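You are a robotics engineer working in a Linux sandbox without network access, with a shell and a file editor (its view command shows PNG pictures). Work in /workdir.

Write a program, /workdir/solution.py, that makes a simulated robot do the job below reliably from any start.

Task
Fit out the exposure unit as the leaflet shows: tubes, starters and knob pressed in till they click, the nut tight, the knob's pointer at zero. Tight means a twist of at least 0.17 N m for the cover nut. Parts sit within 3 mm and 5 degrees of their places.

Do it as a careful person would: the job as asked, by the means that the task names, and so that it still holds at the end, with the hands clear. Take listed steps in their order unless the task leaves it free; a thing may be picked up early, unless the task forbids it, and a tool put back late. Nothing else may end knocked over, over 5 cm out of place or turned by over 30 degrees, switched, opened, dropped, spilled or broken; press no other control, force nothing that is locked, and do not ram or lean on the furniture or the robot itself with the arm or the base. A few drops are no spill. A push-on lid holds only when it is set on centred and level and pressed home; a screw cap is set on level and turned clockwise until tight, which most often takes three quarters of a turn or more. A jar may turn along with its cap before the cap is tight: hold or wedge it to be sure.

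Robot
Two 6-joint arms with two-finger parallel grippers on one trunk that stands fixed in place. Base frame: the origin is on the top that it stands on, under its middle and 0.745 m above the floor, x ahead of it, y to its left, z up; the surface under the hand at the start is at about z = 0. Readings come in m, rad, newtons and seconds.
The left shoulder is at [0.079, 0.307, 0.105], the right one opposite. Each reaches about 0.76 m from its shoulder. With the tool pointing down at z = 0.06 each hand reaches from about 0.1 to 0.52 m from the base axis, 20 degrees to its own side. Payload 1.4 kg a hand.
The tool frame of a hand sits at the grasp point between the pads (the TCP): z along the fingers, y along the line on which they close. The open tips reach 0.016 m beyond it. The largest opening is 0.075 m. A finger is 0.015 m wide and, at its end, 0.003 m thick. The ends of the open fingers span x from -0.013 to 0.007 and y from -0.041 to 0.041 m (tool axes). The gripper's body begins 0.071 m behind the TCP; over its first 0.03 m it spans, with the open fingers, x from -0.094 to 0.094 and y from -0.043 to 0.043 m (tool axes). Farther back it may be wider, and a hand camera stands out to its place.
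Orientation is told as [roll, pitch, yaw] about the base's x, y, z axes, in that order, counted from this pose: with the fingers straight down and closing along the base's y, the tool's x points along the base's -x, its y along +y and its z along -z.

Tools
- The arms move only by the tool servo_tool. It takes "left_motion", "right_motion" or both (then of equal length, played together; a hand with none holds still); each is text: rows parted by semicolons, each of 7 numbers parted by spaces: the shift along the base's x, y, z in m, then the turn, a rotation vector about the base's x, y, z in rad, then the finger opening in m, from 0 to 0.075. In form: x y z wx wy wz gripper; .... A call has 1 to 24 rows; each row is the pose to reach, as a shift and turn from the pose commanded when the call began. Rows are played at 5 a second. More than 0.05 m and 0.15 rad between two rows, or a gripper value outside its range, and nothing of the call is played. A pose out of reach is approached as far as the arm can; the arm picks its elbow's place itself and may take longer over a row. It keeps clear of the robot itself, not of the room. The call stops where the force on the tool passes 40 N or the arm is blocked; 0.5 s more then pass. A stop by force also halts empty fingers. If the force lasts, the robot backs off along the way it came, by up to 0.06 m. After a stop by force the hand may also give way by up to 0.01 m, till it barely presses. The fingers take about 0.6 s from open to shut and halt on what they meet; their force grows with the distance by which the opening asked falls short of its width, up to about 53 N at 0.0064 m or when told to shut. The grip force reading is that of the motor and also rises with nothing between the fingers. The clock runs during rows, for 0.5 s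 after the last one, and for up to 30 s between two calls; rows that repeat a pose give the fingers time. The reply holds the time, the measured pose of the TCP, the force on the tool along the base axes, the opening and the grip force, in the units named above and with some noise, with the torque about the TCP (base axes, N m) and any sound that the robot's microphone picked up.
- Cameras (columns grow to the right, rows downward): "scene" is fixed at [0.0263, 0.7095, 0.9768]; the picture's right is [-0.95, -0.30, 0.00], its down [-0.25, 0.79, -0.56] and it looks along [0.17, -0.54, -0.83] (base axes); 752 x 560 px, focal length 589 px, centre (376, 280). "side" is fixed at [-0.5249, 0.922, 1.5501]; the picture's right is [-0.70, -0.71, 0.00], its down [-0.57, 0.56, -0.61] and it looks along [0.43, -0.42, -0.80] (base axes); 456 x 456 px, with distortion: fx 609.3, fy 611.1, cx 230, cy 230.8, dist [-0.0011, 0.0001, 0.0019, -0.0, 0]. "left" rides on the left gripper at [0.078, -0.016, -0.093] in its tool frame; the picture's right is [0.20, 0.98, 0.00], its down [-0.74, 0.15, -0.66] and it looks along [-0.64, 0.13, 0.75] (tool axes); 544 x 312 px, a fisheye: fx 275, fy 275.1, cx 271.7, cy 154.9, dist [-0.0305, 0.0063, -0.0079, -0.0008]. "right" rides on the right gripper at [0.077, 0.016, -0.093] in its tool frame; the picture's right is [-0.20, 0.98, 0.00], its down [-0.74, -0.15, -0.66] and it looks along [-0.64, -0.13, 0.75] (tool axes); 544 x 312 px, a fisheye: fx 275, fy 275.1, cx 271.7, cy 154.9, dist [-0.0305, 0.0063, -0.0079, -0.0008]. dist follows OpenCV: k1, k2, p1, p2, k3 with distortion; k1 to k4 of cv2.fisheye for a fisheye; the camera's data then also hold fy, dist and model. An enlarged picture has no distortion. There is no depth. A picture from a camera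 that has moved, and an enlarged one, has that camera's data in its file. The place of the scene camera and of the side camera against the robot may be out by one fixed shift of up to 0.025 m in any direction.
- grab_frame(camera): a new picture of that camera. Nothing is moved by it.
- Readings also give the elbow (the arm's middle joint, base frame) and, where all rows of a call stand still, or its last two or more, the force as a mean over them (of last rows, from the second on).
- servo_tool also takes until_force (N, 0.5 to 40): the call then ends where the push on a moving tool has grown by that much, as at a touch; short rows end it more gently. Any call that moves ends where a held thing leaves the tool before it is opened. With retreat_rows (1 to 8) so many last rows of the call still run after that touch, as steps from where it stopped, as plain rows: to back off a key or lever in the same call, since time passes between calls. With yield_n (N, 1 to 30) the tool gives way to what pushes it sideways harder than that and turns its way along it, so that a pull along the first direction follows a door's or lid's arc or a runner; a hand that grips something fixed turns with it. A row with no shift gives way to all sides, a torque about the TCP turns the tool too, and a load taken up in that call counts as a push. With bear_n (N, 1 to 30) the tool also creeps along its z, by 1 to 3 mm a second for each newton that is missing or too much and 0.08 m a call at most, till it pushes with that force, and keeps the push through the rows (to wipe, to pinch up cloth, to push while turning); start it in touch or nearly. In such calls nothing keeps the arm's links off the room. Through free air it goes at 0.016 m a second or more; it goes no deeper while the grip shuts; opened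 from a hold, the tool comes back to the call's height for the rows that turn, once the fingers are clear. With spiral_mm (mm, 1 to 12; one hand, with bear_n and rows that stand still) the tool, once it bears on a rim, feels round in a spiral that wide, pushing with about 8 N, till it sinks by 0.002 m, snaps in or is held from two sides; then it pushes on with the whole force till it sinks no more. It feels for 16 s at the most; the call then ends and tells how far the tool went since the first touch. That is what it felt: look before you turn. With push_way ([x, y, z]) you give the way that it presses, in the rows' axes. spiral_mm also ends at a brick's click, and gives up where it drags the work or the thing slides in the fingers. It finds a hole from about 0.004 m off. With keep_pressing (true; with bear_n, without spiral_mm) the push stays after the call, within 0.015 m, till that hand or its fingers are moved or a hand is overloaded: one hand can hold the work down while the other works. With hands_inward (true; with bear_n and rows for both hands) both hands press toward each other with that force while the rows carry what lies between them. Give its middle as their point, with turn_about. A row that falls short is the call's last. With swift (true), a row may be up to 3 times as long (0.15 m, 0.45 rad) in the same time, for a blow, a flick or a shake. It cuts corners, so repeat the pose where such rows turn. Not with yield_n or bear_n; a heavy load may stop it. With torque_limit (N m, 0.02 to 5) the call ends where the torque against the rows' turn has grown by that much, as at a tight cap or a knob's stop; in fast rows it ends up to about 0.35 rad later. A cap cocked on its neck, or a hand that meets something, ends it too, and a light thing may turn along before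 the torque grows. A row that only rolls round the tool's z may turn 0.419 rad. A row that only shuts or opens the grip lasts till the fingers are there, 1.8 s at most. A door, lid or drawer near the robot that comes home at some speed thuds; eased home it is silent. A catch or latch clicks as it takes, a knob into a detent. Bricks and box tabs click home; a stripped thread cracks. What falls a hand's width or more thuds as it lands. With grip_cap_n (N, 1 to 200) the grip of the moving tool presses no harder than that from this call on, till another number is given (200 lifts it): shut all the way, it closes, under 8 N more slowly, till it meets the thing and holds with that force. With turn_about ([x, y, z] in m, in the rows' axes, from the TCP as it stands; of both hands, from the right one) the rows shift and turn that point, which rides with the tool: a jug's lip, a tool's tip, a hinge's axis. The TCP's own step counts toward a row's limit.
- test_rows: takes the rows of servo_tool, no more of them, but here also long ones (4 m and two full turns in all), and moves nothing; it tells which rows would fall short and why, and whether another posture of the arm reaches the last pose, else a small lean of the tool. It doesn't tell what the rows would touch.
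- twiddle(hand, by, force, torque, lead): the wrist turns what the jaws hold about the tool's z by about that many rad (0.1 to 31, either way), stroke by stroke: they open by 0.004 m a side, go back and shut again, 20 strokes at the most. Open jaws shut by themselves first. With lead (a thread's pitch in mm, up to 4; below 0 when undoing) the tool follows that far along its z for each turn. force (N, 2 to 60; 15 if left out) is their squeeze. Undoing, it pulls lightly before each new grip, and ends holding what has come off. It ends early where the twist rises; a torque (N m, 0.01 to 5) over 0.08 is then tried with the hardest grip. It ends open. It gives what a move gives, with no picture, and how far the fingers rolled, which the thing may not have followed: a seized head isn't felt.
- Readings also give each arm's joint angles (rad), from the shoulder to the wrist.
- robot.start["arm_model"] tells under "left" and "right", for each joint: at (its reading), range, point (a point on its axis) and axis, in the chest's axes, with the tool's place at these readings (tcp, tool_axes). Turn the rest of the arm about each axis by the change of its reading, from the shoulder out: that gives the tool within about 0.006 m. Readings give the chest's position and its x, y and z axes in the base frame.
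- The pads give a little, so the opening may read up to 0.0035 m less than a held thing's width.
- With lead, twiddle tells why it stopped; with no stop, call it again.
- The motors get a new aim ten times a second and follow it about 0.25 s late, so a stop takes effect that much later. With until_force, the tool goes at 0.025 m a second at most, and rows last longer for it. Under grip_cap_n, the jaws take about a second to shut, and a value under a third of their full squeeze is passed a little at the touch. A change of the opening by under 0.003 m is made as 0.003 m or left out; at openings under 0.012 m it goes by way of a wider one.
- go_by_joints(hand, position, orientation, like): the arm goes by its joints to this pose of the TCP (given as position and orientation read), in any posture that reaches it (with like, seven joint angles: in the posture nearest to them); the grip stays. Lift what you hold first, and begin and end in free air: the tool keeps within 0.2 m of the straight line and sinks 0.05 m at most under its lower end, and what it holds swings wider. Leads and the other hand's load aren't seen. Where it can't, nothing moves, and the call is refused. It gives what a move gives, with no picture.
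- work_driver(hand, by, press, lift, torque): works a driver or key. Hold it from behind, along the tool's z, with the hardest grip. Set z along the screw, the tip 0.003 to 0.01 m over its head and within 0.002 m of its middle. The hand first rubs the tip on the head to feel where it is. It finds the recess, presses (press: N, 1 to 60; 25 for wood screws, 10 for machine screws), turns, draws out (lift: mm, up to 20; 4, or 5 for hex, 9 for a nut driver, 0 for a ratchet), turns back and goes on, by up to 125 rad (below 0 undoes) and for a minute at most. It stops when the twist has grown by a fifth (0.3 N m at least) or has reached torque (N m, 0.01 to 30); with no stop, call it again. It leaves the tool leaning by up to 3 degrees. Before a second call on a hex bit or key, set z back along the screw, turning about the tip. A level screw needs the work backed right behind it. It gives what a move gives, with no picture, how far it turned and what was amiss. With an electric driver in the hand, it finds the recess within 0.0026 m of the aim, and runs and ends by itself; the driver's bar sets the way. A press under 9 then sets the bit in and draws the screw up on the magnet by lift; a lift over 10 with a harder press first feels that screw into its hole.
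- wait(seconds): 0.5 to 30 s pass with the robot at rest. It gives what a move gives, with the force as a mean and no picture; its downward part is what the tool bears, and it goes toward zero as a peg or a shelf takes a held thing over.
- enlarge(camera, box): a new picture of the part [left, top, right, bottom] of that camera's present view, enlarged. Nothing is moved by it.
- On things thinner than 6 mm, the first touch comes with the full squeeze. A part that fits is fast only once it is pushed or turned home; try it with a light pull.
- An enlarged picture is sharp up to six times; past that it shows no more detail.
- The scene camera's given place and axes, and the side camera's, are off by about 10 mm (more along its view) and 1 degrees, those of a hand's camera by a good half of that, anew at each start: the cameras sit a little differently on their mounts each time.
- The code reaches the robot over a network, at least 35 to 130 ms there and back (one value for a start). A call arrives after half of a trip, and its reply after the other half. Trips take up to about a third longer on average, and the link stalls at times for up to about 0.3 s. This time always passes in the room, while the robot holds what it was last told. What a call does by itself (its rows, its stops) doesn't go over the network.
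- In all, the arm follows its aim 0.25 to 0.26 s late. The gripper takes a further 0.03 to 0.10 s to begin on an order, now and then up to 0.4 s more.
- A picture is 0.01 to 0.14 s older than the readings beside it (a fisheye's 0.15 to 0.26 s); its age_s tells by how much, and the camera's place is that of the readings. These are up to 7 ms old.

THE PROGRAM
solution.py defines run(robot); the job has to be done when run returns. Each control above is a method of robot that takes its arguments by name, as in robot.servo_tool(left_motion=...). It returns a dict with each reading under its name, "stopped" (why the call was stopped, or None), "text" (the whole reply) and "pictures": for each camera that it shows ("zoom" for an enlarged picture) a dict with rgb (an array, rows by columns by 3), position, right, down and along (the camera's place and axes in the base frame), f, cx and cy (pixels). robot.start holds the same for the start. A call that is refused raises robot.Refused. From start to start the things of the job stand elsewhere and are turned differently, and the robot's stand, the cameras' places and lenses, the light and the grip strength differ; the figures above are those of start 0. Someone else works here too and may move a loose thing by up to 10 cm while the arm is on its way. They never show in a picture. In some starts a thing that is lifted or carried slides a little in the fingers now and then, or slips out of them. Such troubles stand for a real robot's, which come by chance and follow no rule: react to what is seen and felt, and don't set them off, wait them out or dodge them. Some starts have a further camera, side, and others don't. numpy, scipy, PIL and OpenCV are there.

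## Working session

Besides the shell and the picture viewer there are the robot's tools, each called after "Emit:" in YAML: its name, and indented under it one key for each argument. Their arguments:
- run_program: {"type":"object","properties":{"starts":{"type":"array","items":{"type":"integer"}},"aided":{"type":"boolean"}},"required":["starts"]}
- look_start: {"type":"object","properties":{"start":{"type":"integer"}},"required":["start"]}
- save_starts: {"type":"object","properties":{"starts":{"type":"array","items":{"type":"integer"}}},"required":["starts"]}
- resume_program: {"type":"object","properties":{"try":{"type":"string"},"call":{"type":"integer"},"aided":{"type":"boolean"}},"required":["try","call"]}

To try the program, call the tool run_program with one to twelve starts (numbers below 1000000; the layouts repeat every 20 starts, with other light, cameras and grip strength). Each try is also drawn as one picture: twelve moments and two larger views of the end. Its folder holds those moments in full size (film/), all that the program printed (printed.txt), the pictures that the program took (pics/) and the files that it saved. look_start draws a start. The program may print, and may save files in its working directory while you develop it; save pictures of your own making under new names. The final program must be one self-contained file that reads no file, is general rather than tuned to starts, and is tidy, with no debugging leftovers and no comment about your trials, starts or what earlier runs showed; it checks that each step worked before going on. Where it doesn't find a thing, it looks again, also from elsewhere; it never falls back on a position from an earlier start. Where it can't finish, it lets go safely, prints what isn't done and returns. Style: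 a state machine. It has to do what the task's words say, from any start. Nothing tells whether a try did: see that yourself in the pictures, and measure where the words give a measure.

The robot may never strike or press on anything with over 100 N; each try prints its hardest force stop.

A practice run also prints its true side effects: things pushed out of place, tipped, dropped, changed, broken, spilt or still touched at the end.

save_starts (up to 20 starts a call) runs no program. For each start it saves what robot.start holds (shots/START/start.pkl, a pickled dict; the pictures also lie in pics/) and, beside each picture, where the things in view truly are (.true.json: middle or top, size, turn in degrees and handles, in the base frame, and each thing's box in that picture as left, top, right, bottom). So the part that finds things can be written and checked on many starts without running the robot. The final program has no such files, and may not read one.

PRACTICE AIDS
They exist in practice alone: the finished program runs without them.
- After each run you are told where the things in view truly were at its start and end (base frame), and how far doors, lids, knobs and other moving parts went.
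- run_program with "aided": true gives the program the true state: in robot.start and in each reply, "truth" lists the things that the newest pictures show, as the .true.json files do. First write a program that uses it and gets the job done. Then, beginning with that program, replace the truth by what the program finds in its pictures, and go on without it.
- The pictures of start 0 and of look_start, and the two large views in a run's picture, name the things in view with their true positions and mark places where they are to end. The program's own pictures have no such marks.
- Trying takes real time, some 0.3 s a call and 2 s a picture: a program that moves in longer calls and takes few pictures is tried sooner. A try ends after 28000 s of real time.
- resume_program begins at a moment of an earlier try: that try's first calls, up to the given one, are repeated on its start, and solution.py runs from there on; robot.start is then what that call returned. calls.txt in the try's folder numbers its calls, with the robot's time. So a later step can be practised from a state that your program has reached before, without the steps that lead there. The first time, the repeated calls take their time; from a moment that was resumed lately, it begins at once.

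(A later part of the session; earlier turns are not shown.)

Emit:
run_program:
  starts: [303,306,309,312,314,315,317,318,305,310,313,316]

```text
start 303: the program ran to its end; ended at 1592 s after 690 calls; force stops 0; side effects: none; picture: runs/030_start303/film.png
truly, at the start (base frame, m): reflector middle [0.45, -0.155, 0.021], turned -54.0 degrees; timer cover middle [0.44, 0.033, 0.022], turned -90.0 degrees; framed pane middle [0.503, 0.646, 0.018], turned -69.0 degrees; cover nut middle [0.169, -0.039, 0.011], turned 85.0 degrees; timer knob middle [0.24, -0.166, 0.018], turned -173.0 degrees; ultraviolet tube middle [0.216, 0.575, 0.028], turned -90.0 degrees; lamp starter middle [0.274, 0.048, 0.02], turned 152.0 degrees; ultraviolet tube middle [0.252, 0.575, 0.028], turned -90.0 degrees; lamp starter middle [0.295, -0.079, 0.027], turned -90.0 degrees; ultraviolet tube middle [0.288, 0.575, 0.028], turned -90.0 degrees; lamp starter middle [0.295, -0.133, 0.027], turned -90.0 degrees; ultraviolet tube middle [0.324, 0.575, 0.028], turned -90.0 degrees; lamp starter middle [0.285, -0.196, 0.02], turned 49.0 degrees; exposure unit middle [0.38, 0.25, 0.042], turned -90.0 degrees; exposure unit job board middle [0.47, 0.25, 0.005], turned -90.0 degrees; exposure unit leaflet middle [0.651, 0.25, 0.142], turned -90.0 degrees
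truly, at the end (base frame, m): reflector middle [0.38, 0.291, 0.027], turned -90.0 degrees; timer cover middle [0.381, 0.128, 0.069], turned -90.0 degrees; framed pane middle [0.38, 0.29, 0.065], turned -90.0 degrees; cover nut middle [0.38, 0.128, 0.072], turned -173.0 degrees; timer knob middle [0.325, 0.128, 0.073], turned -90.0 degrees; ultraviolet tube middle [0.409, 0.291, 0.037], turned 90.0 degrees; ultraviolet tube middle [0.313, 0.291, 0.037], turned 90.0 degrees; lamp starter middle [0.311, 0.128, 0.035], turned -30.0 degrees; ultraviolet tube middle [0.351, 0.291, 0.037], turned -90.0 degrees; lamp starter middle [0.356, 0.128, 0.035], turned -15.0 degrees; ultraviolet tube middle [0.447, 0.291, 0.037], turned 90.0 degrees; lamp starter middle [0.449, 0.128, 0.035], turned 164.0 degrees; tube rest middle [0.27, 0.575, 0.018], turned -90.0 degrees; exposure unit middle [0.38, 0.25, 0.042], turned -90.0 degrees; exposure unit job board middle [0.47, 0.25, 0.005], turned -90.0 degrees
The exposure unit is fitted out.

start 306: the program ran to its end; ended at 1632 s after 683 calls; force stops 0; side effects: none; picture: runs/030_start306/film.png
truly, at the start (base frame, m): reflector middle [0.452, -0.167, 0.021], turned 54.0 degrees; timer cover middle [0.39, 0.033, 0.022], turned -90.0 degrees; framed pane middle [0.439, 0.615, 0.018], turned -4.0 degrees; cover nut middle [0.158, -0.027, 0.017], turned -172.0 degrees; timer knob middle [0.185, -0.125, 0.018], turned -160.0 degrees; ultraviolet tube middle [0.166, 0.575, 0.028], turned -90.0 degrees; lamp starter middle [0.251, 0.037, 0.02], turned 136.0 degrees; ultraviolet tube middle [0.202, 0.575, 0.028], turned -90.0 degrees; lamp starter middle [0.278, -0.057, 0.02], turned 72.0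 degrees; ultraviolet tube middle [0.238, 0.575, 0.028], turned -90.0 degrees; lamp starter middle [0.253, -0.191, 0.02], turned 88.0 degrees; ultraviolet tube middle [0.274, 0.575, 0.028], turned -90.0 degrees; lamp starter middle [0.201, -0.292, 0.011], turned -87.0 degrees; exposure unit job board middle [0.42, 0.25, 0.005], turned -90.0 degrees; exposure unit middle [0.33, 0.25, 0.042], turned -90.0 degrees; exposure unit leaflet middle [0.601, 0.25, 0.142], turned -90.0 degrees
truly, at the end (base frame, m): reflector middle [0.332, 0.292, 0.027], turned -90.0 degrees; timer cover middle [0.33, 0.129, 0.069], turned -90.0 degrees; framed pane middle [0.33, 0.29, 0.065], turned -90.0 degrees; cover nut middle [0.33, 0.128, 0.072], turned -162.0 degrees; timer knob middle [0.274, 0.129, 0.073], turned -89.0 degrees; ultraviolet tube middle [0.359, 0.291, 0.037], turned 90.0 degrees; lamp starter middle [0.399, 0.128, 0.035], turned 173.0 degrees; ultraviolet tube middle [0.301, 0.291, 0.037], turned 90.0 degrees; lamp starter middle [0.354, 0.128, 0.035], turned -115.0 degrees; ultraviolet tube middle [0.397, 0.291, 0.037], turned 90.0 degrees; lamp starter middle [0.306, 0.128, 0.035], turned -122.0 degrees; ultraviolet tube middle [0.263, 0.291, 0.037], turned 90.0 degrees; lamp starter middle [0.261, 0.128, 0.035], turned -55.0 degrees; tube rest middle [0.22, 0.575, 0.018], turned -90.0 degrees; exposure unit middle [0.33, 0.25, 0.042], turned -90.0 degrees; exposure unit job board middle [0.42, 0.25, 0.005], turned -90.0 degrees
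The exposure unit is fitted out.

start 309: the program ran to its end; ended at 1601 s after 659 calls; force stops 0; side effects: none; picture: runs/030_start309/film.png
truly, at the start (base frame, m): reflector middle [0.503, -0.334, 0.021], turned -97.0 degrees; timer cover middle [0.44, -0.167, 0.022], turned -90.0 degrees; framed pane middle [0.506, 0.451, 0.018], turned -166.0 degrees; cover nut middle [0.203, -0.161, 0.017], turned 140.0 degrees; timer knob middle [0.241, -0.295, 0.018], turned -145.0 degrees; ultraviolet tube middle [0.216, 0.375, 0.028], turned -90.0 degrees; lamp starter middle [0.26, -0.161, 0.02], turned -169.0 degrees; ultraviolet tube middle [0.252, 0.375, 0.028], turned -90.0 degrees; lamp starter middle [0.337, -0.241, 0.02], turned -154.0 degrees; ultraviolet tube middle [0.288, 0.375, 0.028], turned -90.0 degrees; lamp starter middle [0.295, -0.333, 0.027], turned -90.0 degrees; ultraviolet tube middle [0.324, 0.375, 0.028], turned -90.0 degrees; lamp starter middle [0.26, -0.38, 0.02], turned 117.0 degrees; tube rest middle [0.27, 0.375, 0.018], turned -90.0 degrees; exposure unit middle [0.38, 0.05, 0.042], turned -90.0 degrees; exposure unit job board middle [0.47, 0.05, 0.005], turned -90.0 degrees
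truly, at the end (base frame, m): reflector middle [0.381, 0.09, 0.027], turned -90.0 degrees; timer cover middle [0.38, -0.072, 0.069], turned -90.0 degrees; framed pane middle [0.38, 0.091, 0.065], turned 90.0 degrees; cover nut middle [0.38, -0.072, 0.072], turned -13.0 degrees; timer knob middle [0.324, -0.072, 0.073], turned -91.0 degrees; ultraviolet tube middle [0.313, 0.091, 0.037], turned 90.0 degrees; lamp starter middle [0.449, -0.072, 0.035], turned -175.0 degrees; ultraviolet tube middle [0.351, 0.091, 0.037], turned 90.0 degrees; lamp starter middle [0.356, -0.072, 0.035], turned -179.0 degrees; ultraviolet tube middle [0.409, 0.091, 0.037], turned 90.0 degrees; lamp starter middle [0.311, -0.072, 0.035], turned -150.0 degrees; ultraviolet tube middle [0.447, 0.091, 0.037], turned 90.0 degrees; lamp starter middle [0.404, -0.072, 0.035], turned 168.0 degrees; tube rest middle [0.271, 0.375, 0.018], turned -90.0 degrees; exposure unit middle [0.38, 0.05, 0.042], turned -90.0 degrees; exposure unit job board middle [0.47, 0.05, 0.005], turned -90.0 degrees
Setback: the reflector is not where it was.
The exposure unit is fitted out.

start 312: the program ran to its end; ended at 1655 s after 707 calls; force stops 0; side effects: none; picture: runs/030_start312/film.png
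truly, at the start (base frame, m): reflector middle [0.389, -0.3, 0.021], turned -96.0 degrees; timer cover middle [0.39, -0.117, 0.022], turned -90.0 degrees; framed pane middle [0.457, 0.51, 0.018], turned -23.0 degrees; cover nut middle [0.162, -0.219, 0.017], turned 125.0 degrees; timer knob middle [0.139, -0.323, 0.018], turned -9.0 degrees; ultraviolet tube middle [0.166, 0.425, 0.028], turned -90.0 degrees; lamp starter middle [0.211, -0.104, 0.02], turned 73.0 degrees; ultraviolet tube middle [0.202, 0.425, 0.028], turned -90.0 degrees; lamp starter middle [0.219, -0.228, 0.02], turned 55.0 degrees; ultraviolet tube middle [0.238, 0.425, 0.028], turned -90.0 degrees; lamp starter middle [0.245, -0.283, 0.027], turned -90.0 degrees; ultraviolet tube middle [0.274, 0.425, 0.028], turned -90.0 degrees; lamp starter middle [0.202, -0.34, 0.02], turned 173.0 degrees; tube rest middle [0.22, 0.425, 0.018], turned -90.0 degrees; exposure unit middle [0.33, 0.1, 0.042], turned -90.0 degrees; exposure unit job board middle [0.42, 0.1, 0.005], turned -90.0 degrees
truly, at the end (base frame, m): reflector middle [0.33, 0.142, 0.027], turned -90.0 degrees; timer cover middle [0.329, -0.021, 0.069], turned -90.0 degrees; framed pane middle [0.331, 0.142, 0.065], turned -90.0 degrees; cover nut middle [0.33, -0.022, 0.072], turned 137.0 degrees; timer knob middle [0.273, -0.021, 0.073], turned -92.0 degrees; ultraviolet tube middle [0.301, 0.141, 0.037], turned 90.0 degrees; lamp starter middle [0.354, -0.022, 0.035], turned -136.0 degrees; ultraviolet tube middle [0.359, 0.141, 0.037], turned 90.0 degrees; lamp starter middle [0.306, -0.022, 0.035], turned 179.0 degrees; ultraviolet tube middle [0.397, 0.141, 0.037], turned 90.0 degrees; lamp starter middle [0.261, -0.022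, 0.035], turned -45.0 degrees; ultraviolet tube middle [0.263, 0.141, 0.037], turned 90.0 degrees; lamp starter middle [0.399, -0.022, 0.035], turned -134.0 degrees; tube rest middle [0.221, 0.425, 0.018], turned -90.0 degrees; exposure unit middle [0.33, 0.1, 0.042], turned -90.0 degrees; exposure unit job board middle [0.42, 0.1, 0.005], turned -90.0 degrees
The exposure unit is fitted out.

start 314: the program ran to its end; ended at 1679 s after 707 calls; force stops 0; side effects: none; picture: runs/030_start314/film.png
truly, at the start (base frame, m): reflector middle [0.44, -0.295, 0.021], turned 61.0 degrees; timer cover middle [0.39, -0.117, 0.022], turned -90.0 degrees; framed pane middle [0.44, 0.486, 0.018], turned 69.0 degrees; cover nut middle [0.217, -0.129, 0.017], turned 88.0 degrees; timer knob middle [0.162, -0.246, 0.018], turned -68.0 degrees; ultraviolet tube middle [0.166, 0.425, 0.028], turned -90.0 degrees; lamp starter middle [0.265, -0.153, 0.02], turned 169.0 degrees; ultraviolet tube middle [0.202, 0.425, 0.028], turned -90.0 degrees; lamp starter middle [0.281, -0.205, 0.02], turned 149.0 degrees; ultraviolet tube middle [0.238, 0.425, 0.028], turned -90.0 degrees; lamp starter middle [0.236, -0.307, 0.02], turned 114.0 degrees; ultraviolet tube middle [0.274, 0.425, 0.028], turned -90.0 degrees; lamp starter middle [0.24, -0.357, 0.02], turned 174.0 degrees; tube rest middle [0.22, 0.425, 0.018], turned -90.0 degrees; exposure unit middle [0.33, 0.1, 0.042], turned -90.0 degrees; exposure unit job board middle [0.42, 0.1, 0.005], turned -90.0 degrees
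truly, at the end (base frame, m): reflector middle [0.331, 0.142, 0.027], turned 90.0 degrees; timer cover middle [0.329, -0.022, 0.069], turned -90.0 degrees; framed pane middle [0.33, 0.141, 0.065], turned -90.0 degrees; cover nut middle [0.33, -0.022, 0.072], turned -19.0 degrees; timer knob middle [0.273, -0.022, 0.073], turned -89.0 degrees; ultraviolet tube middle [0.359, 0.141, 0.037], turned 90.0 degrees; lamp starter middle [0.354, -0.022, 0.035], turned -140.0 degrees; ultraviolet tube middle [0.263, 0.141, 0.037], turned 90.0 degrees; lamp starter middle [0.306, -0.022, 0.035], turned 174.0 degrees; ultraviolet tube middle [0.301, 0.141, 0.037], turned 90.0 degrees; lamp starter middle [0.399, -0.022, 0.035], turned -171.0 degrees; ultraviolet tube middle [0.397, 0.141, 0.037], turned 90.0 degrees; lamp starter middle [0.261, -0.022, 0.035], turned -171.0 degrees; tube rest middle [0.22, 0.425, 0.018], turned -90.0 degrees; exposure unit middle [0.33, 0.1, 0.042], turned -90.0 degrees; exposure unit job board middle [0.42, 0.1, 0.005], turned -90.0 degrees
The exposure unit is fitted out.

start 315: the program ran to its end; ended at 2431 s after 909 calls; force stops 0; side effects: none; picture: runs/030_start315/film.png
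truly, at the start (base frame, m): reflector middle [0.458, -0.184, 0.021], turned 94.0 degrees; timer cover middle [0.44, 0.033, 0.022], turned -90.0 degrees; framed pane middle [0.462, 0.586, 0.018], turned -90.0 degrees; cover nut middle [0.172, 0.034, 0.011], turned 91.0 degrees; timer knob middle [0.236, -0.094, 0.018], turned 156.0 degrees; ultraviolet tube middle [0.216, 0.575, 0.028], turned -90.0 degrees; lamp starter middle [0.251, 0.036, 0.02], turned -140.0 degrees; ultraviolet tube middle [0.252, 0.575, 0.028], turned -90.0 degrees; lamp starter middle [0.295, -0.079, 0.027], turned -90.0 degrees; ultraviolet tube middle [0.288, 0.575, 0.028], turned -90.0 degrees; lamp starter middle [0.295, -0.133, 0.027], turned -90.0 degrees; ultraviolet tube middle [0.324, 0.575, 0.028], turned -90.0 degrees; lamp starter middle [0.284, -0.183, 0.02], turned -84.0 degrees; exposure unit middle [0.38, 0.25, 0.042], turned -90.0 degrees; exposure unit job board middle [0.47, 0.25, 0.005], turned -90.0 degrees; exposure unit leaflet middle [0.651, 0.25, 0.142], turned -90.0 degrees
truly, at the end (base frame, m): reflector middle [0.381, 0.29, 0.027], turned -90.0 degrees; timer cover middle [0.379, 0.129, 0.069], turned -90.0 degrees; framed pane middle [0.38, 0.291, 0.065], turned -90.0 degrees; cover nut middle [0.38, 0.128, 0.072], turned 142.0 degrees; timer knob middle [0.323, 0.129, 0.073], turned -90.0 degrees; ultraviolet tube middle [0.447, 0.291, 0.037], turned 90.0 degrees; lamp starter middle [0.404, 0.128, 0.035], turned -57.0 degrees; ultraviolet tube middle [0.313, 0.291, 0.037], turned 90.0 degrees; lamp starter middle [0.311, 0.128, 0.035], turned -75.0 degrees; ultraviolet tube middle [0.351, 0.291, 0.037], turned 90.0 degrees; lamp starter middle [0.356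, 0.128, 0.035], turned -75.0 degrees; ultraviolet tube middle [0.409, 0.291, 0.037], turned 90.0 degrees; lamp starter middle [0.449, 0.128, 0.035], turned -46.0 degrees; tube rest middle [0.27, 0.575, 0.018], turned -90.0 degrees; exposure unit middle [0.38, 0.25, 0.042], turned -90.0 degrees; exposure unit job board middle [0.47, 0.25, 0.005], turned -90.0 degrees
Setback: no timer cover was found.
Setback: the pane does not sit in its place.
Setback: no pane was found.
Setback: the pane is not where it was.
The exposure unit is fitted out.

start 317: the program ran to its end; ended at 1528 s after 682 calls; force stops 0; side effects: none; picture: runs/030_start317/film.png
truly, at the start (base frame, m): reflector middle [0.485, -0.187, 0.021], turned 145.0 degrees; timer cover middle [0.44, 0.033, 0.022], turned -90.0 degrees; framed pane middle [0.462, 0.586, 0.018], turned -90.0 degrees; cover nut middle [0.195, -0.09, 0.017], turned 92.0 degrees; timer knob middle [0.241, -0.135, 0.018], turned -67.0 degrees; ultraviolet tube middle [0.216, 0.575, 0.028], turned -90.0 degrees; lamp starter middle [0.298, -0.038, 0.02], turned -143.0 degrees; ultraviolet tube middle [0.252, 0.575, 0.028], turned -90.0 degrees; lamp starter middle [0.295, -0.079, 0.027], turned -90.0 degrees; ultraviolet tube middle [0.288, 0.575, 0.028], turned -90.0 degrees; lamp starter middle [0.311, -0.149, 0.02], turned 44.0 degrees; ultraviolet tube middle [0.324, 0.575, 0.028], turned -90.0 degrees; lamp starter middle [0.323, -0.19, 0.02], turned -5.0 degrees; exposure unit middle [0.38, 0.25, 0.042], turned -90.0 degrees; exposure unit job board middle [0.47, 0.25, 0.005], turned -90.0 degrees; exposure unit leaflet middle [0.651, 0.25, 0.142], turned -90.0 degrees
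truly, at the end (base frame, m): reflector middle [0.379, 0.292, 0.027], turned 90.0 degrees; timer cover middle [0.381, 0.128, 0.069], turned -90.0 degrees; framed pane middle [0.381, 0.29, 0.065], turned -90.0 degrees; cover nut middle [0.38, 0.128, 0.072], turned 176.0 degrees; timer knob middle [0.325, 0.128, 0.073], turned -91.0 degrees; ultraviolet tube middle [0.447, 0.291, 0.037], turned -90.0 degrees; lamp starter middle [0.356, 0.128, 0.035], turned 180.0 degrees; ultraviolet tube middle [0.313, 0.291, 0.037], turned 90.0 degrees; lamp starter middle [0.311, 0.128, 0.035], turned -45.0 degrees; ultraviolet tube middle [0.409, 0.291, 0.037], turned 90.0 degrees; lamp starter middle [0.404, 0.128, 0.035], turned 160.0 degrees; ultraviolet tube middle [0.351, 0.291, 0.037], turned -90.0 degrees; lamp starter middle [0.449, 0.128, 0.035], turned -83.0 degrees; tube rest middle [0.27, 0.575, 0.018], turned -90.0 degrees; exposure unit middle [0.38, 0.25, 0.042], turned -90.0 degrees; exposure unit job board middle [0.47, 0.25, 0.005], turned -90.0 degrees
The exposure unit is fitted out.

start 318: the program ran to its end; ended at 1658 s after 689 calls; force stops 0; side effects: none; picture: runs/030_start318/film.png
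truly, at the start (base frame, m): reflector middle [0.431, -0.345, 0.021], turned -64.0 degrees; timer cover middle [0.39, -0.117, 0.022], turned -90.0 degrees; framed pane middle [0.412, 0.436, 0.018], turned -90.0 degrees; cover nut middle [0.147, -0.224, 0.017], turned -165.0 degrees; timer knob middle [0.185, -0.275, 0.018], turned -160.0 degrees; ultraviolet tube middle [0.166, 0.425, 0.028], turned -90.0 degrees; lamp starter middle [0.204, -0.152, 0.02], turned 138.0 degrees; ultraviolet tube middle [0.202, 0.425, 0.028], turned -90.0 degrees; lamp starter middle [0.267, -0.174, 0.02], turned -3.0 degrees; ultraviolet tube middle [0.238, 0.425, 0.028], turned -90.0 degrees; lamp starter middle [0.274, -0.252, 0.02], turned -122.0 degrees; ultraviolet tube middle [0.274, 0.425, 0.028], turned -90.0 degrees; lamp starter middle [0.264, -0.326, 0.02], turned 85.0 degrees; tube rest middle [0.22, 0.425, 0.018], turned -90.0 degrees; exposure unit middle [0.33, 0.1, 0.042], turned -90.0 degrees; exposure unit job board middle [0.42, 0.1, 0.005], turned -90.0 degrees
truly, at the end (base frame, m): reflector middle [0.329, 0.142, 0.027], turned 90.0 degrees; timer cover middle [0.33, -0.021, 0.069], turned -90.0 degrees; framed pane middle [0.33, 0.142, 0.065], turned 90.0 degrees; cover nut middle [0.33, -0.022, 0.072], turned 1.0 degrees; timer knob middle [0.274, -0.021, 0.073], turned -91.0 degrees; ultraviolet tube middle [0.263, 0.141, 0.037], turned 90.0 degrees; lamp starter middle [0.306, -0.022, 0.035], turned 178.0 degrees; ultraviolet tube middle [0.359, 0.141, 0.037], turned 90.0 degrees; lamp starter middle [0.399, -0.022, 0.035], turned -176.0 degrees; ultraviolet tube middle [0.397, 0.141, 0.037], turned 90.0 degrees; lamp starter middle [0.261, -0.022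, 0.035], turned 165.0 degrees; ultraviolet tube middle [0.301, 0.141, 0.037], turned 90.0 degrees; lamp starter middle [0.354, -0.022, 0.035], turned -164.0 degrees; tube rest middle [0.222, 0.425, 0.018], turned -90.0 degrees; exposure unit middle [0.33, 0.1, 0.042], turned -90.0 degrees; exposure unit job board middle [0.42, 0.1, 0.005], turned -90.0 degrees
Setback: no way was found to grip the tube.
Setback: the right arm was stopped: stopped in row 6 (right hand): the held thing left the tool; the commanded pose is now the measured one.
The exposure unit is fitted out.

start 305: the program ran to its end; ended at 1872 s after 819 calls; force stops 0; side effects: none; picture: runs/030_start305/film.png
truly, at the start (base frame, m): reflector middle [0.465, -0.142, 0.021], turned -15.0 degrees; timer cover middle [0.44, 0.033, 0.022], turned -90.0 degrees; framed pane middle [0.534, 0.647, 0.018], turned -106.0 degrees; cover nut middle [0.165, -0.05, 0.011], turned 75.0 degrees; timer knob middle [0.235, -0.125, 0.018], turned -160.0 degrees; ultraviolet tube middle [0.216, 0.575, 0.028], turned -90.0 degrees; lamp starter middle [0.256, 0.057, 0.02], turned -159.0 degrees; ultraviolet tube middle [0.252, 0.575, 0.028], turned -90.0 degrees; lamp starter middle [0.297, -0.001, 0.02], turned -59.0 degrees; ultraviolet tube middle [0.288, 0.575, 0.028], turned -90.0 degrees; lamp starter middle [0.307, -0.155, 0.02], turned 14.0 degrees; ultraviolet tube middle [0.324, 0.575, 0.028], turned -90.0 degrees; lamp starter middle [0.28, -0.202, 0.02], turned -108.0 degrees; exposure unit middle [0.38, 0.25, 0.042], turned -90.0 degrees; exposure unit job board middle [0.47, 0.25, 0.005], turned -90.0 degrees; exposure unit leaflet middle [0.651, 0.25, 0.142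], turned -90.0 degrees
truly, at the end (base frame, m): reflector middle [0.38, 0.291, 0.027], turned -90.0 degrees; timer cover middle [0.38, 0.127, 0.069], turned -90.0 degrees; framed pane middle [0.38, 0.29, 0.065], turned -90.0 degrees; cover nut middle [0.381, 0.128, 0.072], turned 172.0 degrees; timer knob middle [0.324, 0.128, 0.073], turned -90.0 degrees; ultraviolet tube middle [0.314, 0.291, 0.037], turned 90.0 degrees; lamp starter middle [0.357, 0.128, 0.035], turned -122.0 degrees; ultraviolet tube middle [0.448, 0.291, 0.037], turned -90.0 degrees; lamp starter middle [0.405, 0.128, 0.035], turned 164.0 degrees; ultraviolet tube middle [0.41, 0.291, 0.037], turned 90.0 degrees; lamp starter middle [0.45, 0.128, 0.035], turned -168.0 degrees; ultraviolet tube middle [0.352, 0.291, 0.037], turned -90.0 degrees; lamp starter middle [0.312, 0.128, 0.035], turned -90.0 degrees; tube rest middle [0.269, 0.575, 0.018], turned -90.0 degrees; exposure unit middle [0.381, 0.25, 0.042], turned -90.0 degrees; exposure unit job board middle [0.47, 0.25, 0.005], turned -90.0 degrees
The exposure unit is fitted out.

start 310: the program ran to its end; ended at 1477 s after 662 calls; force stops 0; side effects: none; picture: runs/030_start310/film.png
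truly, at the start (base frame, m): reflector middle [0.491, -0.319, 0.021], turned 90.0 degrees; timer cover middle [0.44, -0.167, 0.022], turned -90.0 degrees; framed pane middle [0.508, 0.469, 0.018], turned -59.0 degrees; cover nut middle [0.227, -0.163, 0.017], turned 156.0 degrees; timer knob middle [0.223, -0.31, 0.018], turned 108.0 degrees; ultraviolet tube middle [0.216, 0.375, 0.028], turned -90.0 degrees; lamp starter middle [0.252, -0.233, 0.02], turned -23.0 degrees; ultraviolet tube middle [0.252, 0.375, 0.028], turned -90.0 degrees; lamp starter middle [0.295, -0.279, 0.027], turned -90.0 degrees; ultraviolet tube middle [0.288, 0.375, 0.028], turned -90.0 degrees; lamp starter middle [0.295, -0.333, 0.027], turned -90.0 degrees; ultraviolet tube middle [0.324, 0.375, 0.028], turned -90.0 degrees; lamp starter middle [0.264, -0.403, 0.02], turned 31.0 degrees; tube rest middle [0.27, 0.375, 0.018], turned -90.0 degrees; exposure unit middle [0.38, 0.05, 0.042], turned -90.0 degrees; exposure unit job board middle [0.47, 0.05, 0.005], turned -90.0 degrees
truly, at the end (base frame, m): reflector middle [0.382, 0.092, 0.027], turned -90.0 degrees; timer cover middle [0.38, -0.072, 0.069], turned -90.0 degrees; framed pane middle [0.381, 0.091, 0.065], turned -90.0 degrees; cover nut middle [0.38, -0.072, 0.072], turned 164.0 degrees; timer knob middle [0.324, -0.072, 0.073], turned -90.0 degrees; ultraviolet tube middle [0.409, 0.091, 0.037], turned 90.0 degrees; lamp starter middle [0.449, -0.072, 0.035], turned -177.0 degrees; ultraviolet tube middle [0.313, 0.091, 0.037], turned 90.0 degrees; lamp starter middle [0.311, -0.072, 0.035], turned -151.0 degrees; ultraviolet tube middle [0.351, 0.091, 0.037], turned 90.0 degrees; lamp starter middle [0.356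, -0.072, 0.035], turned -134.0 degrees; ultraviolet tube middle [0.447, 0.091, 0.037], turned 90.0 degrees; lamp starter middle [0.404, -0.072, 0.035], turned -166.0 degrees; tube rest middle [0.271, 0.375, 0.018], turned -90.0 degrees; exposure unit middle [0.38, 0.05, 0.042], turned -90.0 degrees
The exposure unit is fitted out.

start 313: the program ran to its end; ended at 1645 s after 680 calls; force stops 0; side effects: none; picture: runs/030_start313/film.png
truly, at the start (base frame, m): reflector middle [0.485, -0.279, 0.021], turned -179.0 degrees; timer cover middle [0.39, -0.117, 0.022], turned -90.0 degrees; framed pane middle [0.471, 0.472, 0.018], turned -14.0 degrees; cover nut middle [0.155, -0.224, 0.017], turned -178.0 degrees; timer knob middle [0.152, -0.275, 0.018], turned 80.0 degrees; ultraviolet tube middle [0.166, 0.425, 0.028], turned -90.0 degrees; lamp starter middle [0.201, -0.137, 0.02], turned -141.0 degrees; ultraviolet tube middle [0.202, 0.425, 0.028], turned -90.0 degrees; lamp starter middle [0.254, -0.182, 0.02], turned 72.0 degrees; ultraviolet tube middle [0.238, 0.425, 0.028], turned -90.0 degrees; lamp starter middle [0.207, -0.336, 0.02], turned 12.0 degrees; ultraviolet tube middle [0.274, 0.425, 0.028], turned -90.0 degrees; lamp starter middle [0.28, -0.362, 0.02], turned -164.0 degrees; tube rest middle [0.22, 0.425, 0.018], turned -90.0 degrees; exposure unit middle [0.33, 0.1, 0.042], turned -90.0 degrees; exposure unit job board middle [0.42, 0.1, 0.005], turned -90.0 degrees
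truly, at the end (base frame, m): reflector middle [0.33, 0.142, 0.027], turned -90.0 degrees; timer cover middle [0.33, -0.021, 0.069], turned -90.0 degrees; framed pane middle [0.331, 0.14, 0.065], turned -90.0 degrees; cover nut middle [0.33, -0.022, 0.072], turned -30.0 degrees; timer knob middle [0.274, -0.021, 0.073], turned -91.0 degrees; ultraviolet tube middle [0.359, 0.141, 0.037], turned 90.0 degrees; lamp starter middle [0.306, -0.022, 0.035], turned 172.0 degrees; ultraviolet tube middle [0.397, 0.141, 0.037], turned 90.0 degrees; lamp starter middle [0.261, -0.022, 0.035], turned -154.0 degrees; ultraviolet tube middle [0.263, 0.141, 0.037], turned 90.0 degrees; lamp starter middle [0.399, -0.022, 0.035], turned 178.0 degrees; ultraviolet tube middle [0.301, 0.141, 0.037], turned 90.0 degrees; lamp starter middle [0.354, -0.022, 0.035], turned 173.0 degrees; tube rest middle [0.219, 0.425, 0.018], turned -90.0 degrees; exposure unit middle [0.33, 0.1, 0.042], turned -90.0 degrees; exposure unit job board middle [0.42, 0.1, 0.005], turned -90.0 degrees
Setback: the right arm was stopped: stopped in row 24 (right hand): the held thing left the tool; the commanded pose is now the measured one.
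The exposure unit is fitted out.

start 316: the program ran to its end; ended at 1733 s after 749 calls; force stops 0; side effects: none; picture: runs/030_start316/film.png
truly, at the start (base frame, m): reflector middle [0.483, -0.2, 0.021], turned 92.0 degrees; timer cover middle [0.44, 0.033, 0.022], turned -90.0 degrees; framed pane middle [0.515, 0.61, 0.018], turned -91.0 degrees; cover nut middle [0.216, -0.03, 0.017], turned -113.0 degrees; timer knob middle [0.208, -0.139, 0.018], turned 5.0 degrees; ultraviolet tube middle [0.216, 0.575, 0.028], turned -90.0 degrees; ultraviolet tube middle [0.252, 0.575, 0.028], turned -90.0 degrees; lamp starter middle [0.295, -0.079, 0.027], turned -90.0 degrees; ultraviolet tube middle [0.288, 0.575, 0.028], turned -90.0 degrees; lamp starter middle [0.302, -0.117, 0.02], turned -149.0 degrees; ultraviolet tube middle [0.324, 0.575, 0.028], turned -90.0 degrees; lamp starter middle [0.288, -0.171, 0.02], turned 43.0 degrees; exposure unit middle [0.38, 0.25, 0.042], turned -90.0 degrees; exposure unit job board middle [0.47, 0.25, 0.005], turned -90.0 degrees; exposure unit leaflet middle [0.651, 0.25, 0.142], turned -90.0 degrees; tube rest middle [0.27, 0.575, 0.018], turned -90.0 degrees
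truly, at the end (base frame, m): reflector middle [0.381, 0.29, 0.027], turned 90.0 degrees; timer cover middle [0.381, 0.128, 0.069], turned -90.0 degrees; framed pane middle [0.38, 0.291, 0.065], turned -90.0 degrees; cover nut middle [0.381, 0.128, 0.072], turned 177.0 degrees; timer knob middle [0.325, 0.128, 0.073], turned -90.0 degrees; ultraviolet tube middle [0.41, 0.291, 0.037], turned -90.0 degrees; ultraviolet tube middle [0.352, 0.291, 0.037], turned -90.0 degrees; lamp starter middle [0.312, 0.128, 0.035], turned -28.0 degrees; ultraviolet tube middle [0.314, 0.291, 0.037], turned 90.0 degrees; lamp starter middle [0.405, 0.128, 0.035], turned -152.0 degrees; ultraviolet tube middle [0.448, 0.291, 0.037], turned 90.0 degrees; lamp starter middle [0.45, 0.128, 0.035], turned 176.0 degrees; tube rest middle [0.267, 0.575, 0.018], turned -90.0 degrees; exposure unit middle [0.381, 0.25, 0.042], turned -90.0 degrees; exposure unit job board middle [0.47, 0.25, 0.005], turned -90.0 degrees
Setback: the left arm was stopped: stopped in row 7 (left hand): the held thing left the tool; the commanded pose is now the measured one.
The exposure unit is fitted out.
```

```bash
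cd /workdir && cat /tmp/insp.py && python3 /tmp/insp.py 030_start303 030_start316; ls runs/030_start303 | head; md5sum solution.py
```

```text
import sys,glob,os
from PIL import Image, ImageDraw
runs=sys.argv[1:]; W=Image.new('RGB',(544*3,312*((len(runs)+2)//3)))
for i,run in enumerate(runs):
    calls=[l.split()[3] for l in open(run+'/calls.txt') if l[0].isdigit()]
    files=sorted([f for f in glob.glob(run+'/pics/*.png') if not os.path.basename(f).startswith('000')],key=lambda f:int(os.path.basename(f).split('_')[0]))
    s=''.join({'grab_frame':'g','enlarge':'e'}.get(c,'s') for c in calls)
    k=s.rfind('gegege'); n=sum(c!='s' for c in s[:k])
    im=Image.open(files[n]).convert('RGB'); ImageDraw.Draw(im).text((5,5),run,fill='yellow'); W.paste(im,(i%3*544,i//3*312))
W.save('/tmp/v.png')
calls.txt
film
film.png
pics
printed.txt
solution.py
72dd75b0b4f360f8fc2544f85fc2a41e  solution.pyTraceback (most recent call last):
  File "/tmp/insp.py", line 5, in <module>
    calls=[l.split()[3] for l in open(run+'/calls.txt') if l[0].isdigit()]
                                 ~~~~^^^^^^^^^^^^^^^^^^
FileNotFoundError: [Errno 2] No such file or directory: '030_start303/calls.txt'
```

View /workdir/runs/030_start315/film.png

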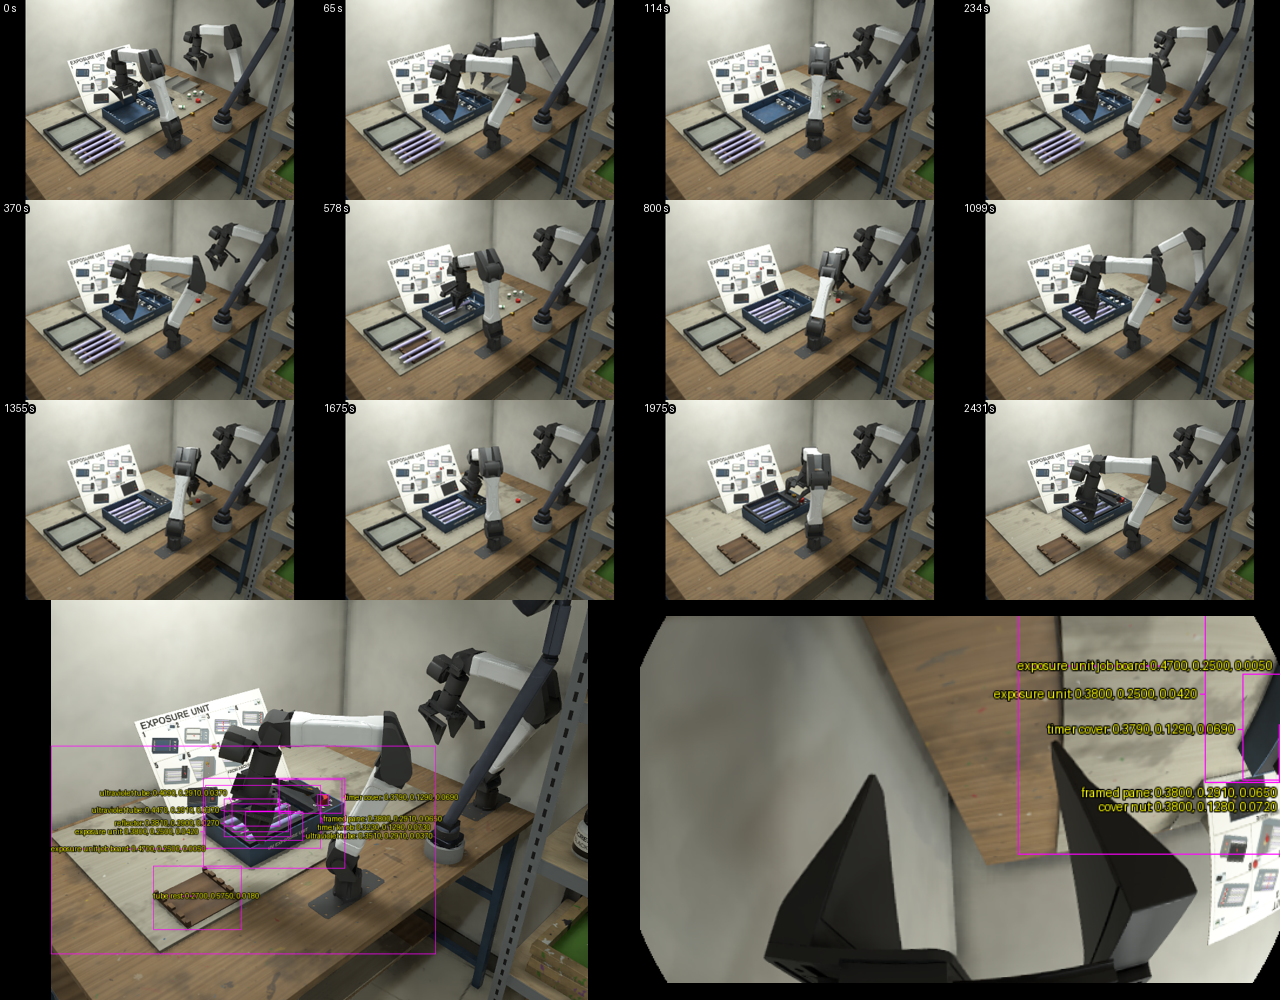

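```bash
cd /workdir && python3 /tmp/insp.py runs/030_start303 runs/030_start316 runs/030_start315 && echo ok; for s in 313 316 318; do echo == $s; grep -n -i -E "left the tool|thud|pop" runs/030_start$s/calls.txt | head -5; done; head -5 runs/030_start313/calls.txt
```

```text
ok
== 313
== 316
== 318
1 3.5 s servo_tool
2 3.6 s enlarge
3 7.2 s servo_tool
4 7.2 s enlarge
5 12.3 s servo_tool
```

View /tmp/v.png

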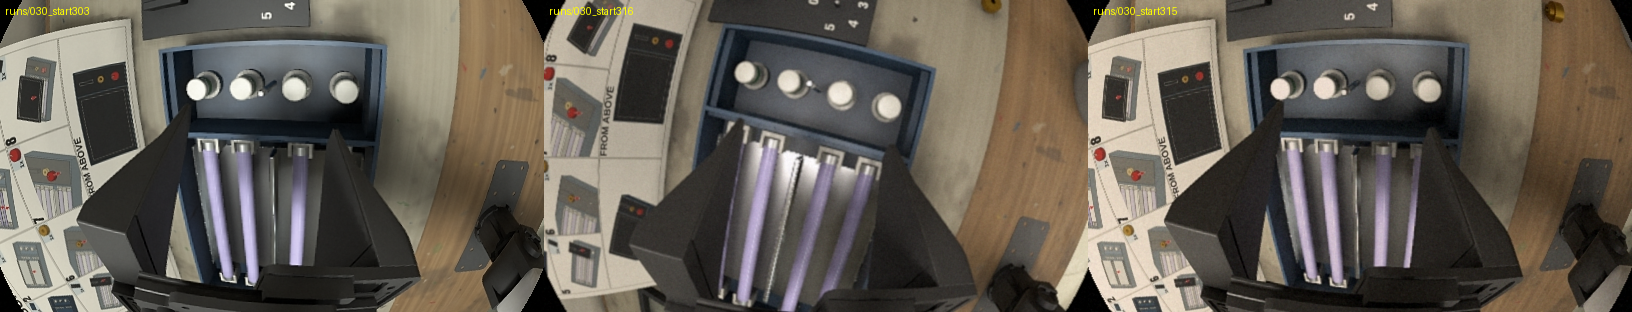

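```bash
cd /workdir && md5sum solution.py runs/028_start*/solution.py runs/030_start*/solution.py | cut -d' ' -f1 | sort | uniq -c; grep -l "is fitted out" runs/028_start*/printed.txt runs/030_start*/printed.txt | wc -l; grep -v "is fitted out" runs/028_start*/printed.txt runs/030_start*/printed.txt | sed 's#runs/##; s#/printed.txt##' | cut -c1-170; echo; sed -n 1,25p solution.py; grep -n -i -E "tight|twist" solution.py | head -30
```

```text
     25 72dd75b0b4f360f8fc2544f85fc2a41e
24
028_start202:Setback: the timer cover is not where it was.
028_start205:Setback: the right arm was stopped: stopped in row 7 (right hand): the held thing left the tool; the commanded pose is now the measured one.
028_start205:Setback: the nut is not where it was.
028_start205:Setback: the right arm was stopped: stopped in row 8 (right hand): the held thing left the tool; the commanded pose is now the measured one.
028_start205:Setback: something holds the left hand back.
028_start205:Setback: something holds the left hand back.
028_start207:Setback: the starter is not where it was.
028_start210:Setback: the right arm was stopped: stopped in row 5 (right hand): the held thing left the tool; the commanded pose is now the measured one.
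028_start211:Setback: the starter is not where it was.
028_start213:Setback: the pane does not sit in its place.
028_start216:Setback: the left arm was stopped: stopped in row 9 (left hand): the held thing left the tool; the commanded pose is now the measured one.
028_start216:Setback: the timer cover is not where it was.
028_start216:Setback: no timer cover was found.
030_start309:Setback: the reflector is not where it was.
030_start313:Setback: the right arm was stopped: stopped in row 24 (right hand): the held thing left the tool; the commanded pose is now the measured one.
030_start315:Setback: no timer cover was found.
030_start315:Setback: the pane does not sit in its place.
030_start315:Setback: no pane was found.
030_start315:Setback: the pane is not where it was.
030_start316:Setback: the left arm was stopped: stopped in row 7 (left hand): the held thing left the tool; the commanded pose is now the measured one.
030_start318:Setback: no way was found to grip the tube.
030_start318:Setback: the right arm was stopped: stopped in row 6 (right hand): the held thing left the tool; the commanded pose is now the measured one.

"""Fits out the exposure unit in the leaflet's order: reflector, tubes, starters, timer cover, nut, knob, pane.

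The hand cameras find the unit and the parts by fitting models of them to the edges in the pictures, and the same fits
tell each arm where it truly is. A planner picks arm and grip for each part, and puts the part down in between where one
grip will not do. The job itself is the state machine `Job` at the end of this file:

    set_up -> survey -> choose -> fetch -> seat -> [press] -> release -> [tighten | dial] -> check -> [inspect] -> choose
                                  fetch -> shift -> choose                                        choose -> finish
    any setback -> recover -> take_bearings -> survey
"""

import itertools
import re

import cv2
import numpy as np
from scipy import ndimage
from scipy.spatial.transform import Rotation

# ---------------------------------------------------------------- rigid motions

DEG = np.pi / 180
EX, EY, EZ = np.eye(3)
DOWN = np.diag([-1.0, 1.0, -1.0])
norm = np.linalg.norm
7:    set_up -> survey -> choose -> fetch -> seat -> [press] -> release -> [tighten | dial] -> check -> [inspect] -> choose
800:        self.force, self.twist = np.array(reply[self.name + "_wrist_force"]), reply[self.name + "_wrist_torque"][2]
1233:        """The cost of going from a to b; straight up from a, or out of a tight spot, it only has to get no nearer to things."""
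1692:TIGHT = 0.33  # N m as read; the wrist's friction makes up about 0.06 of it
1909:        bites = arm.twist > 0.115
1914:    def pull_tight(self, arm, tools):
1915:        """Turns the nut step by step with the hardest grip; tells whether the twist has shown it to be tight."""
1917:        links, twists = arm.links_for(tools), [0.0]
1920:            twists.append(arm.twist)
1921:            if min(twists[-2:]) > TIGHT:
2019:            return self.tighten
2061:        return {NUT: self.tighten, KNOB: self.dial}.get(self.part.kind, self.check)
2063:    def tighten(self):
2064:        """Screws the nut down stroke by stroke until it is tight."""
2068:            if self.run_down(self.arm, tools) and self.pull_tight(self.arm, tools):
2071:        raise Trouble("the nut does not get tight")
```

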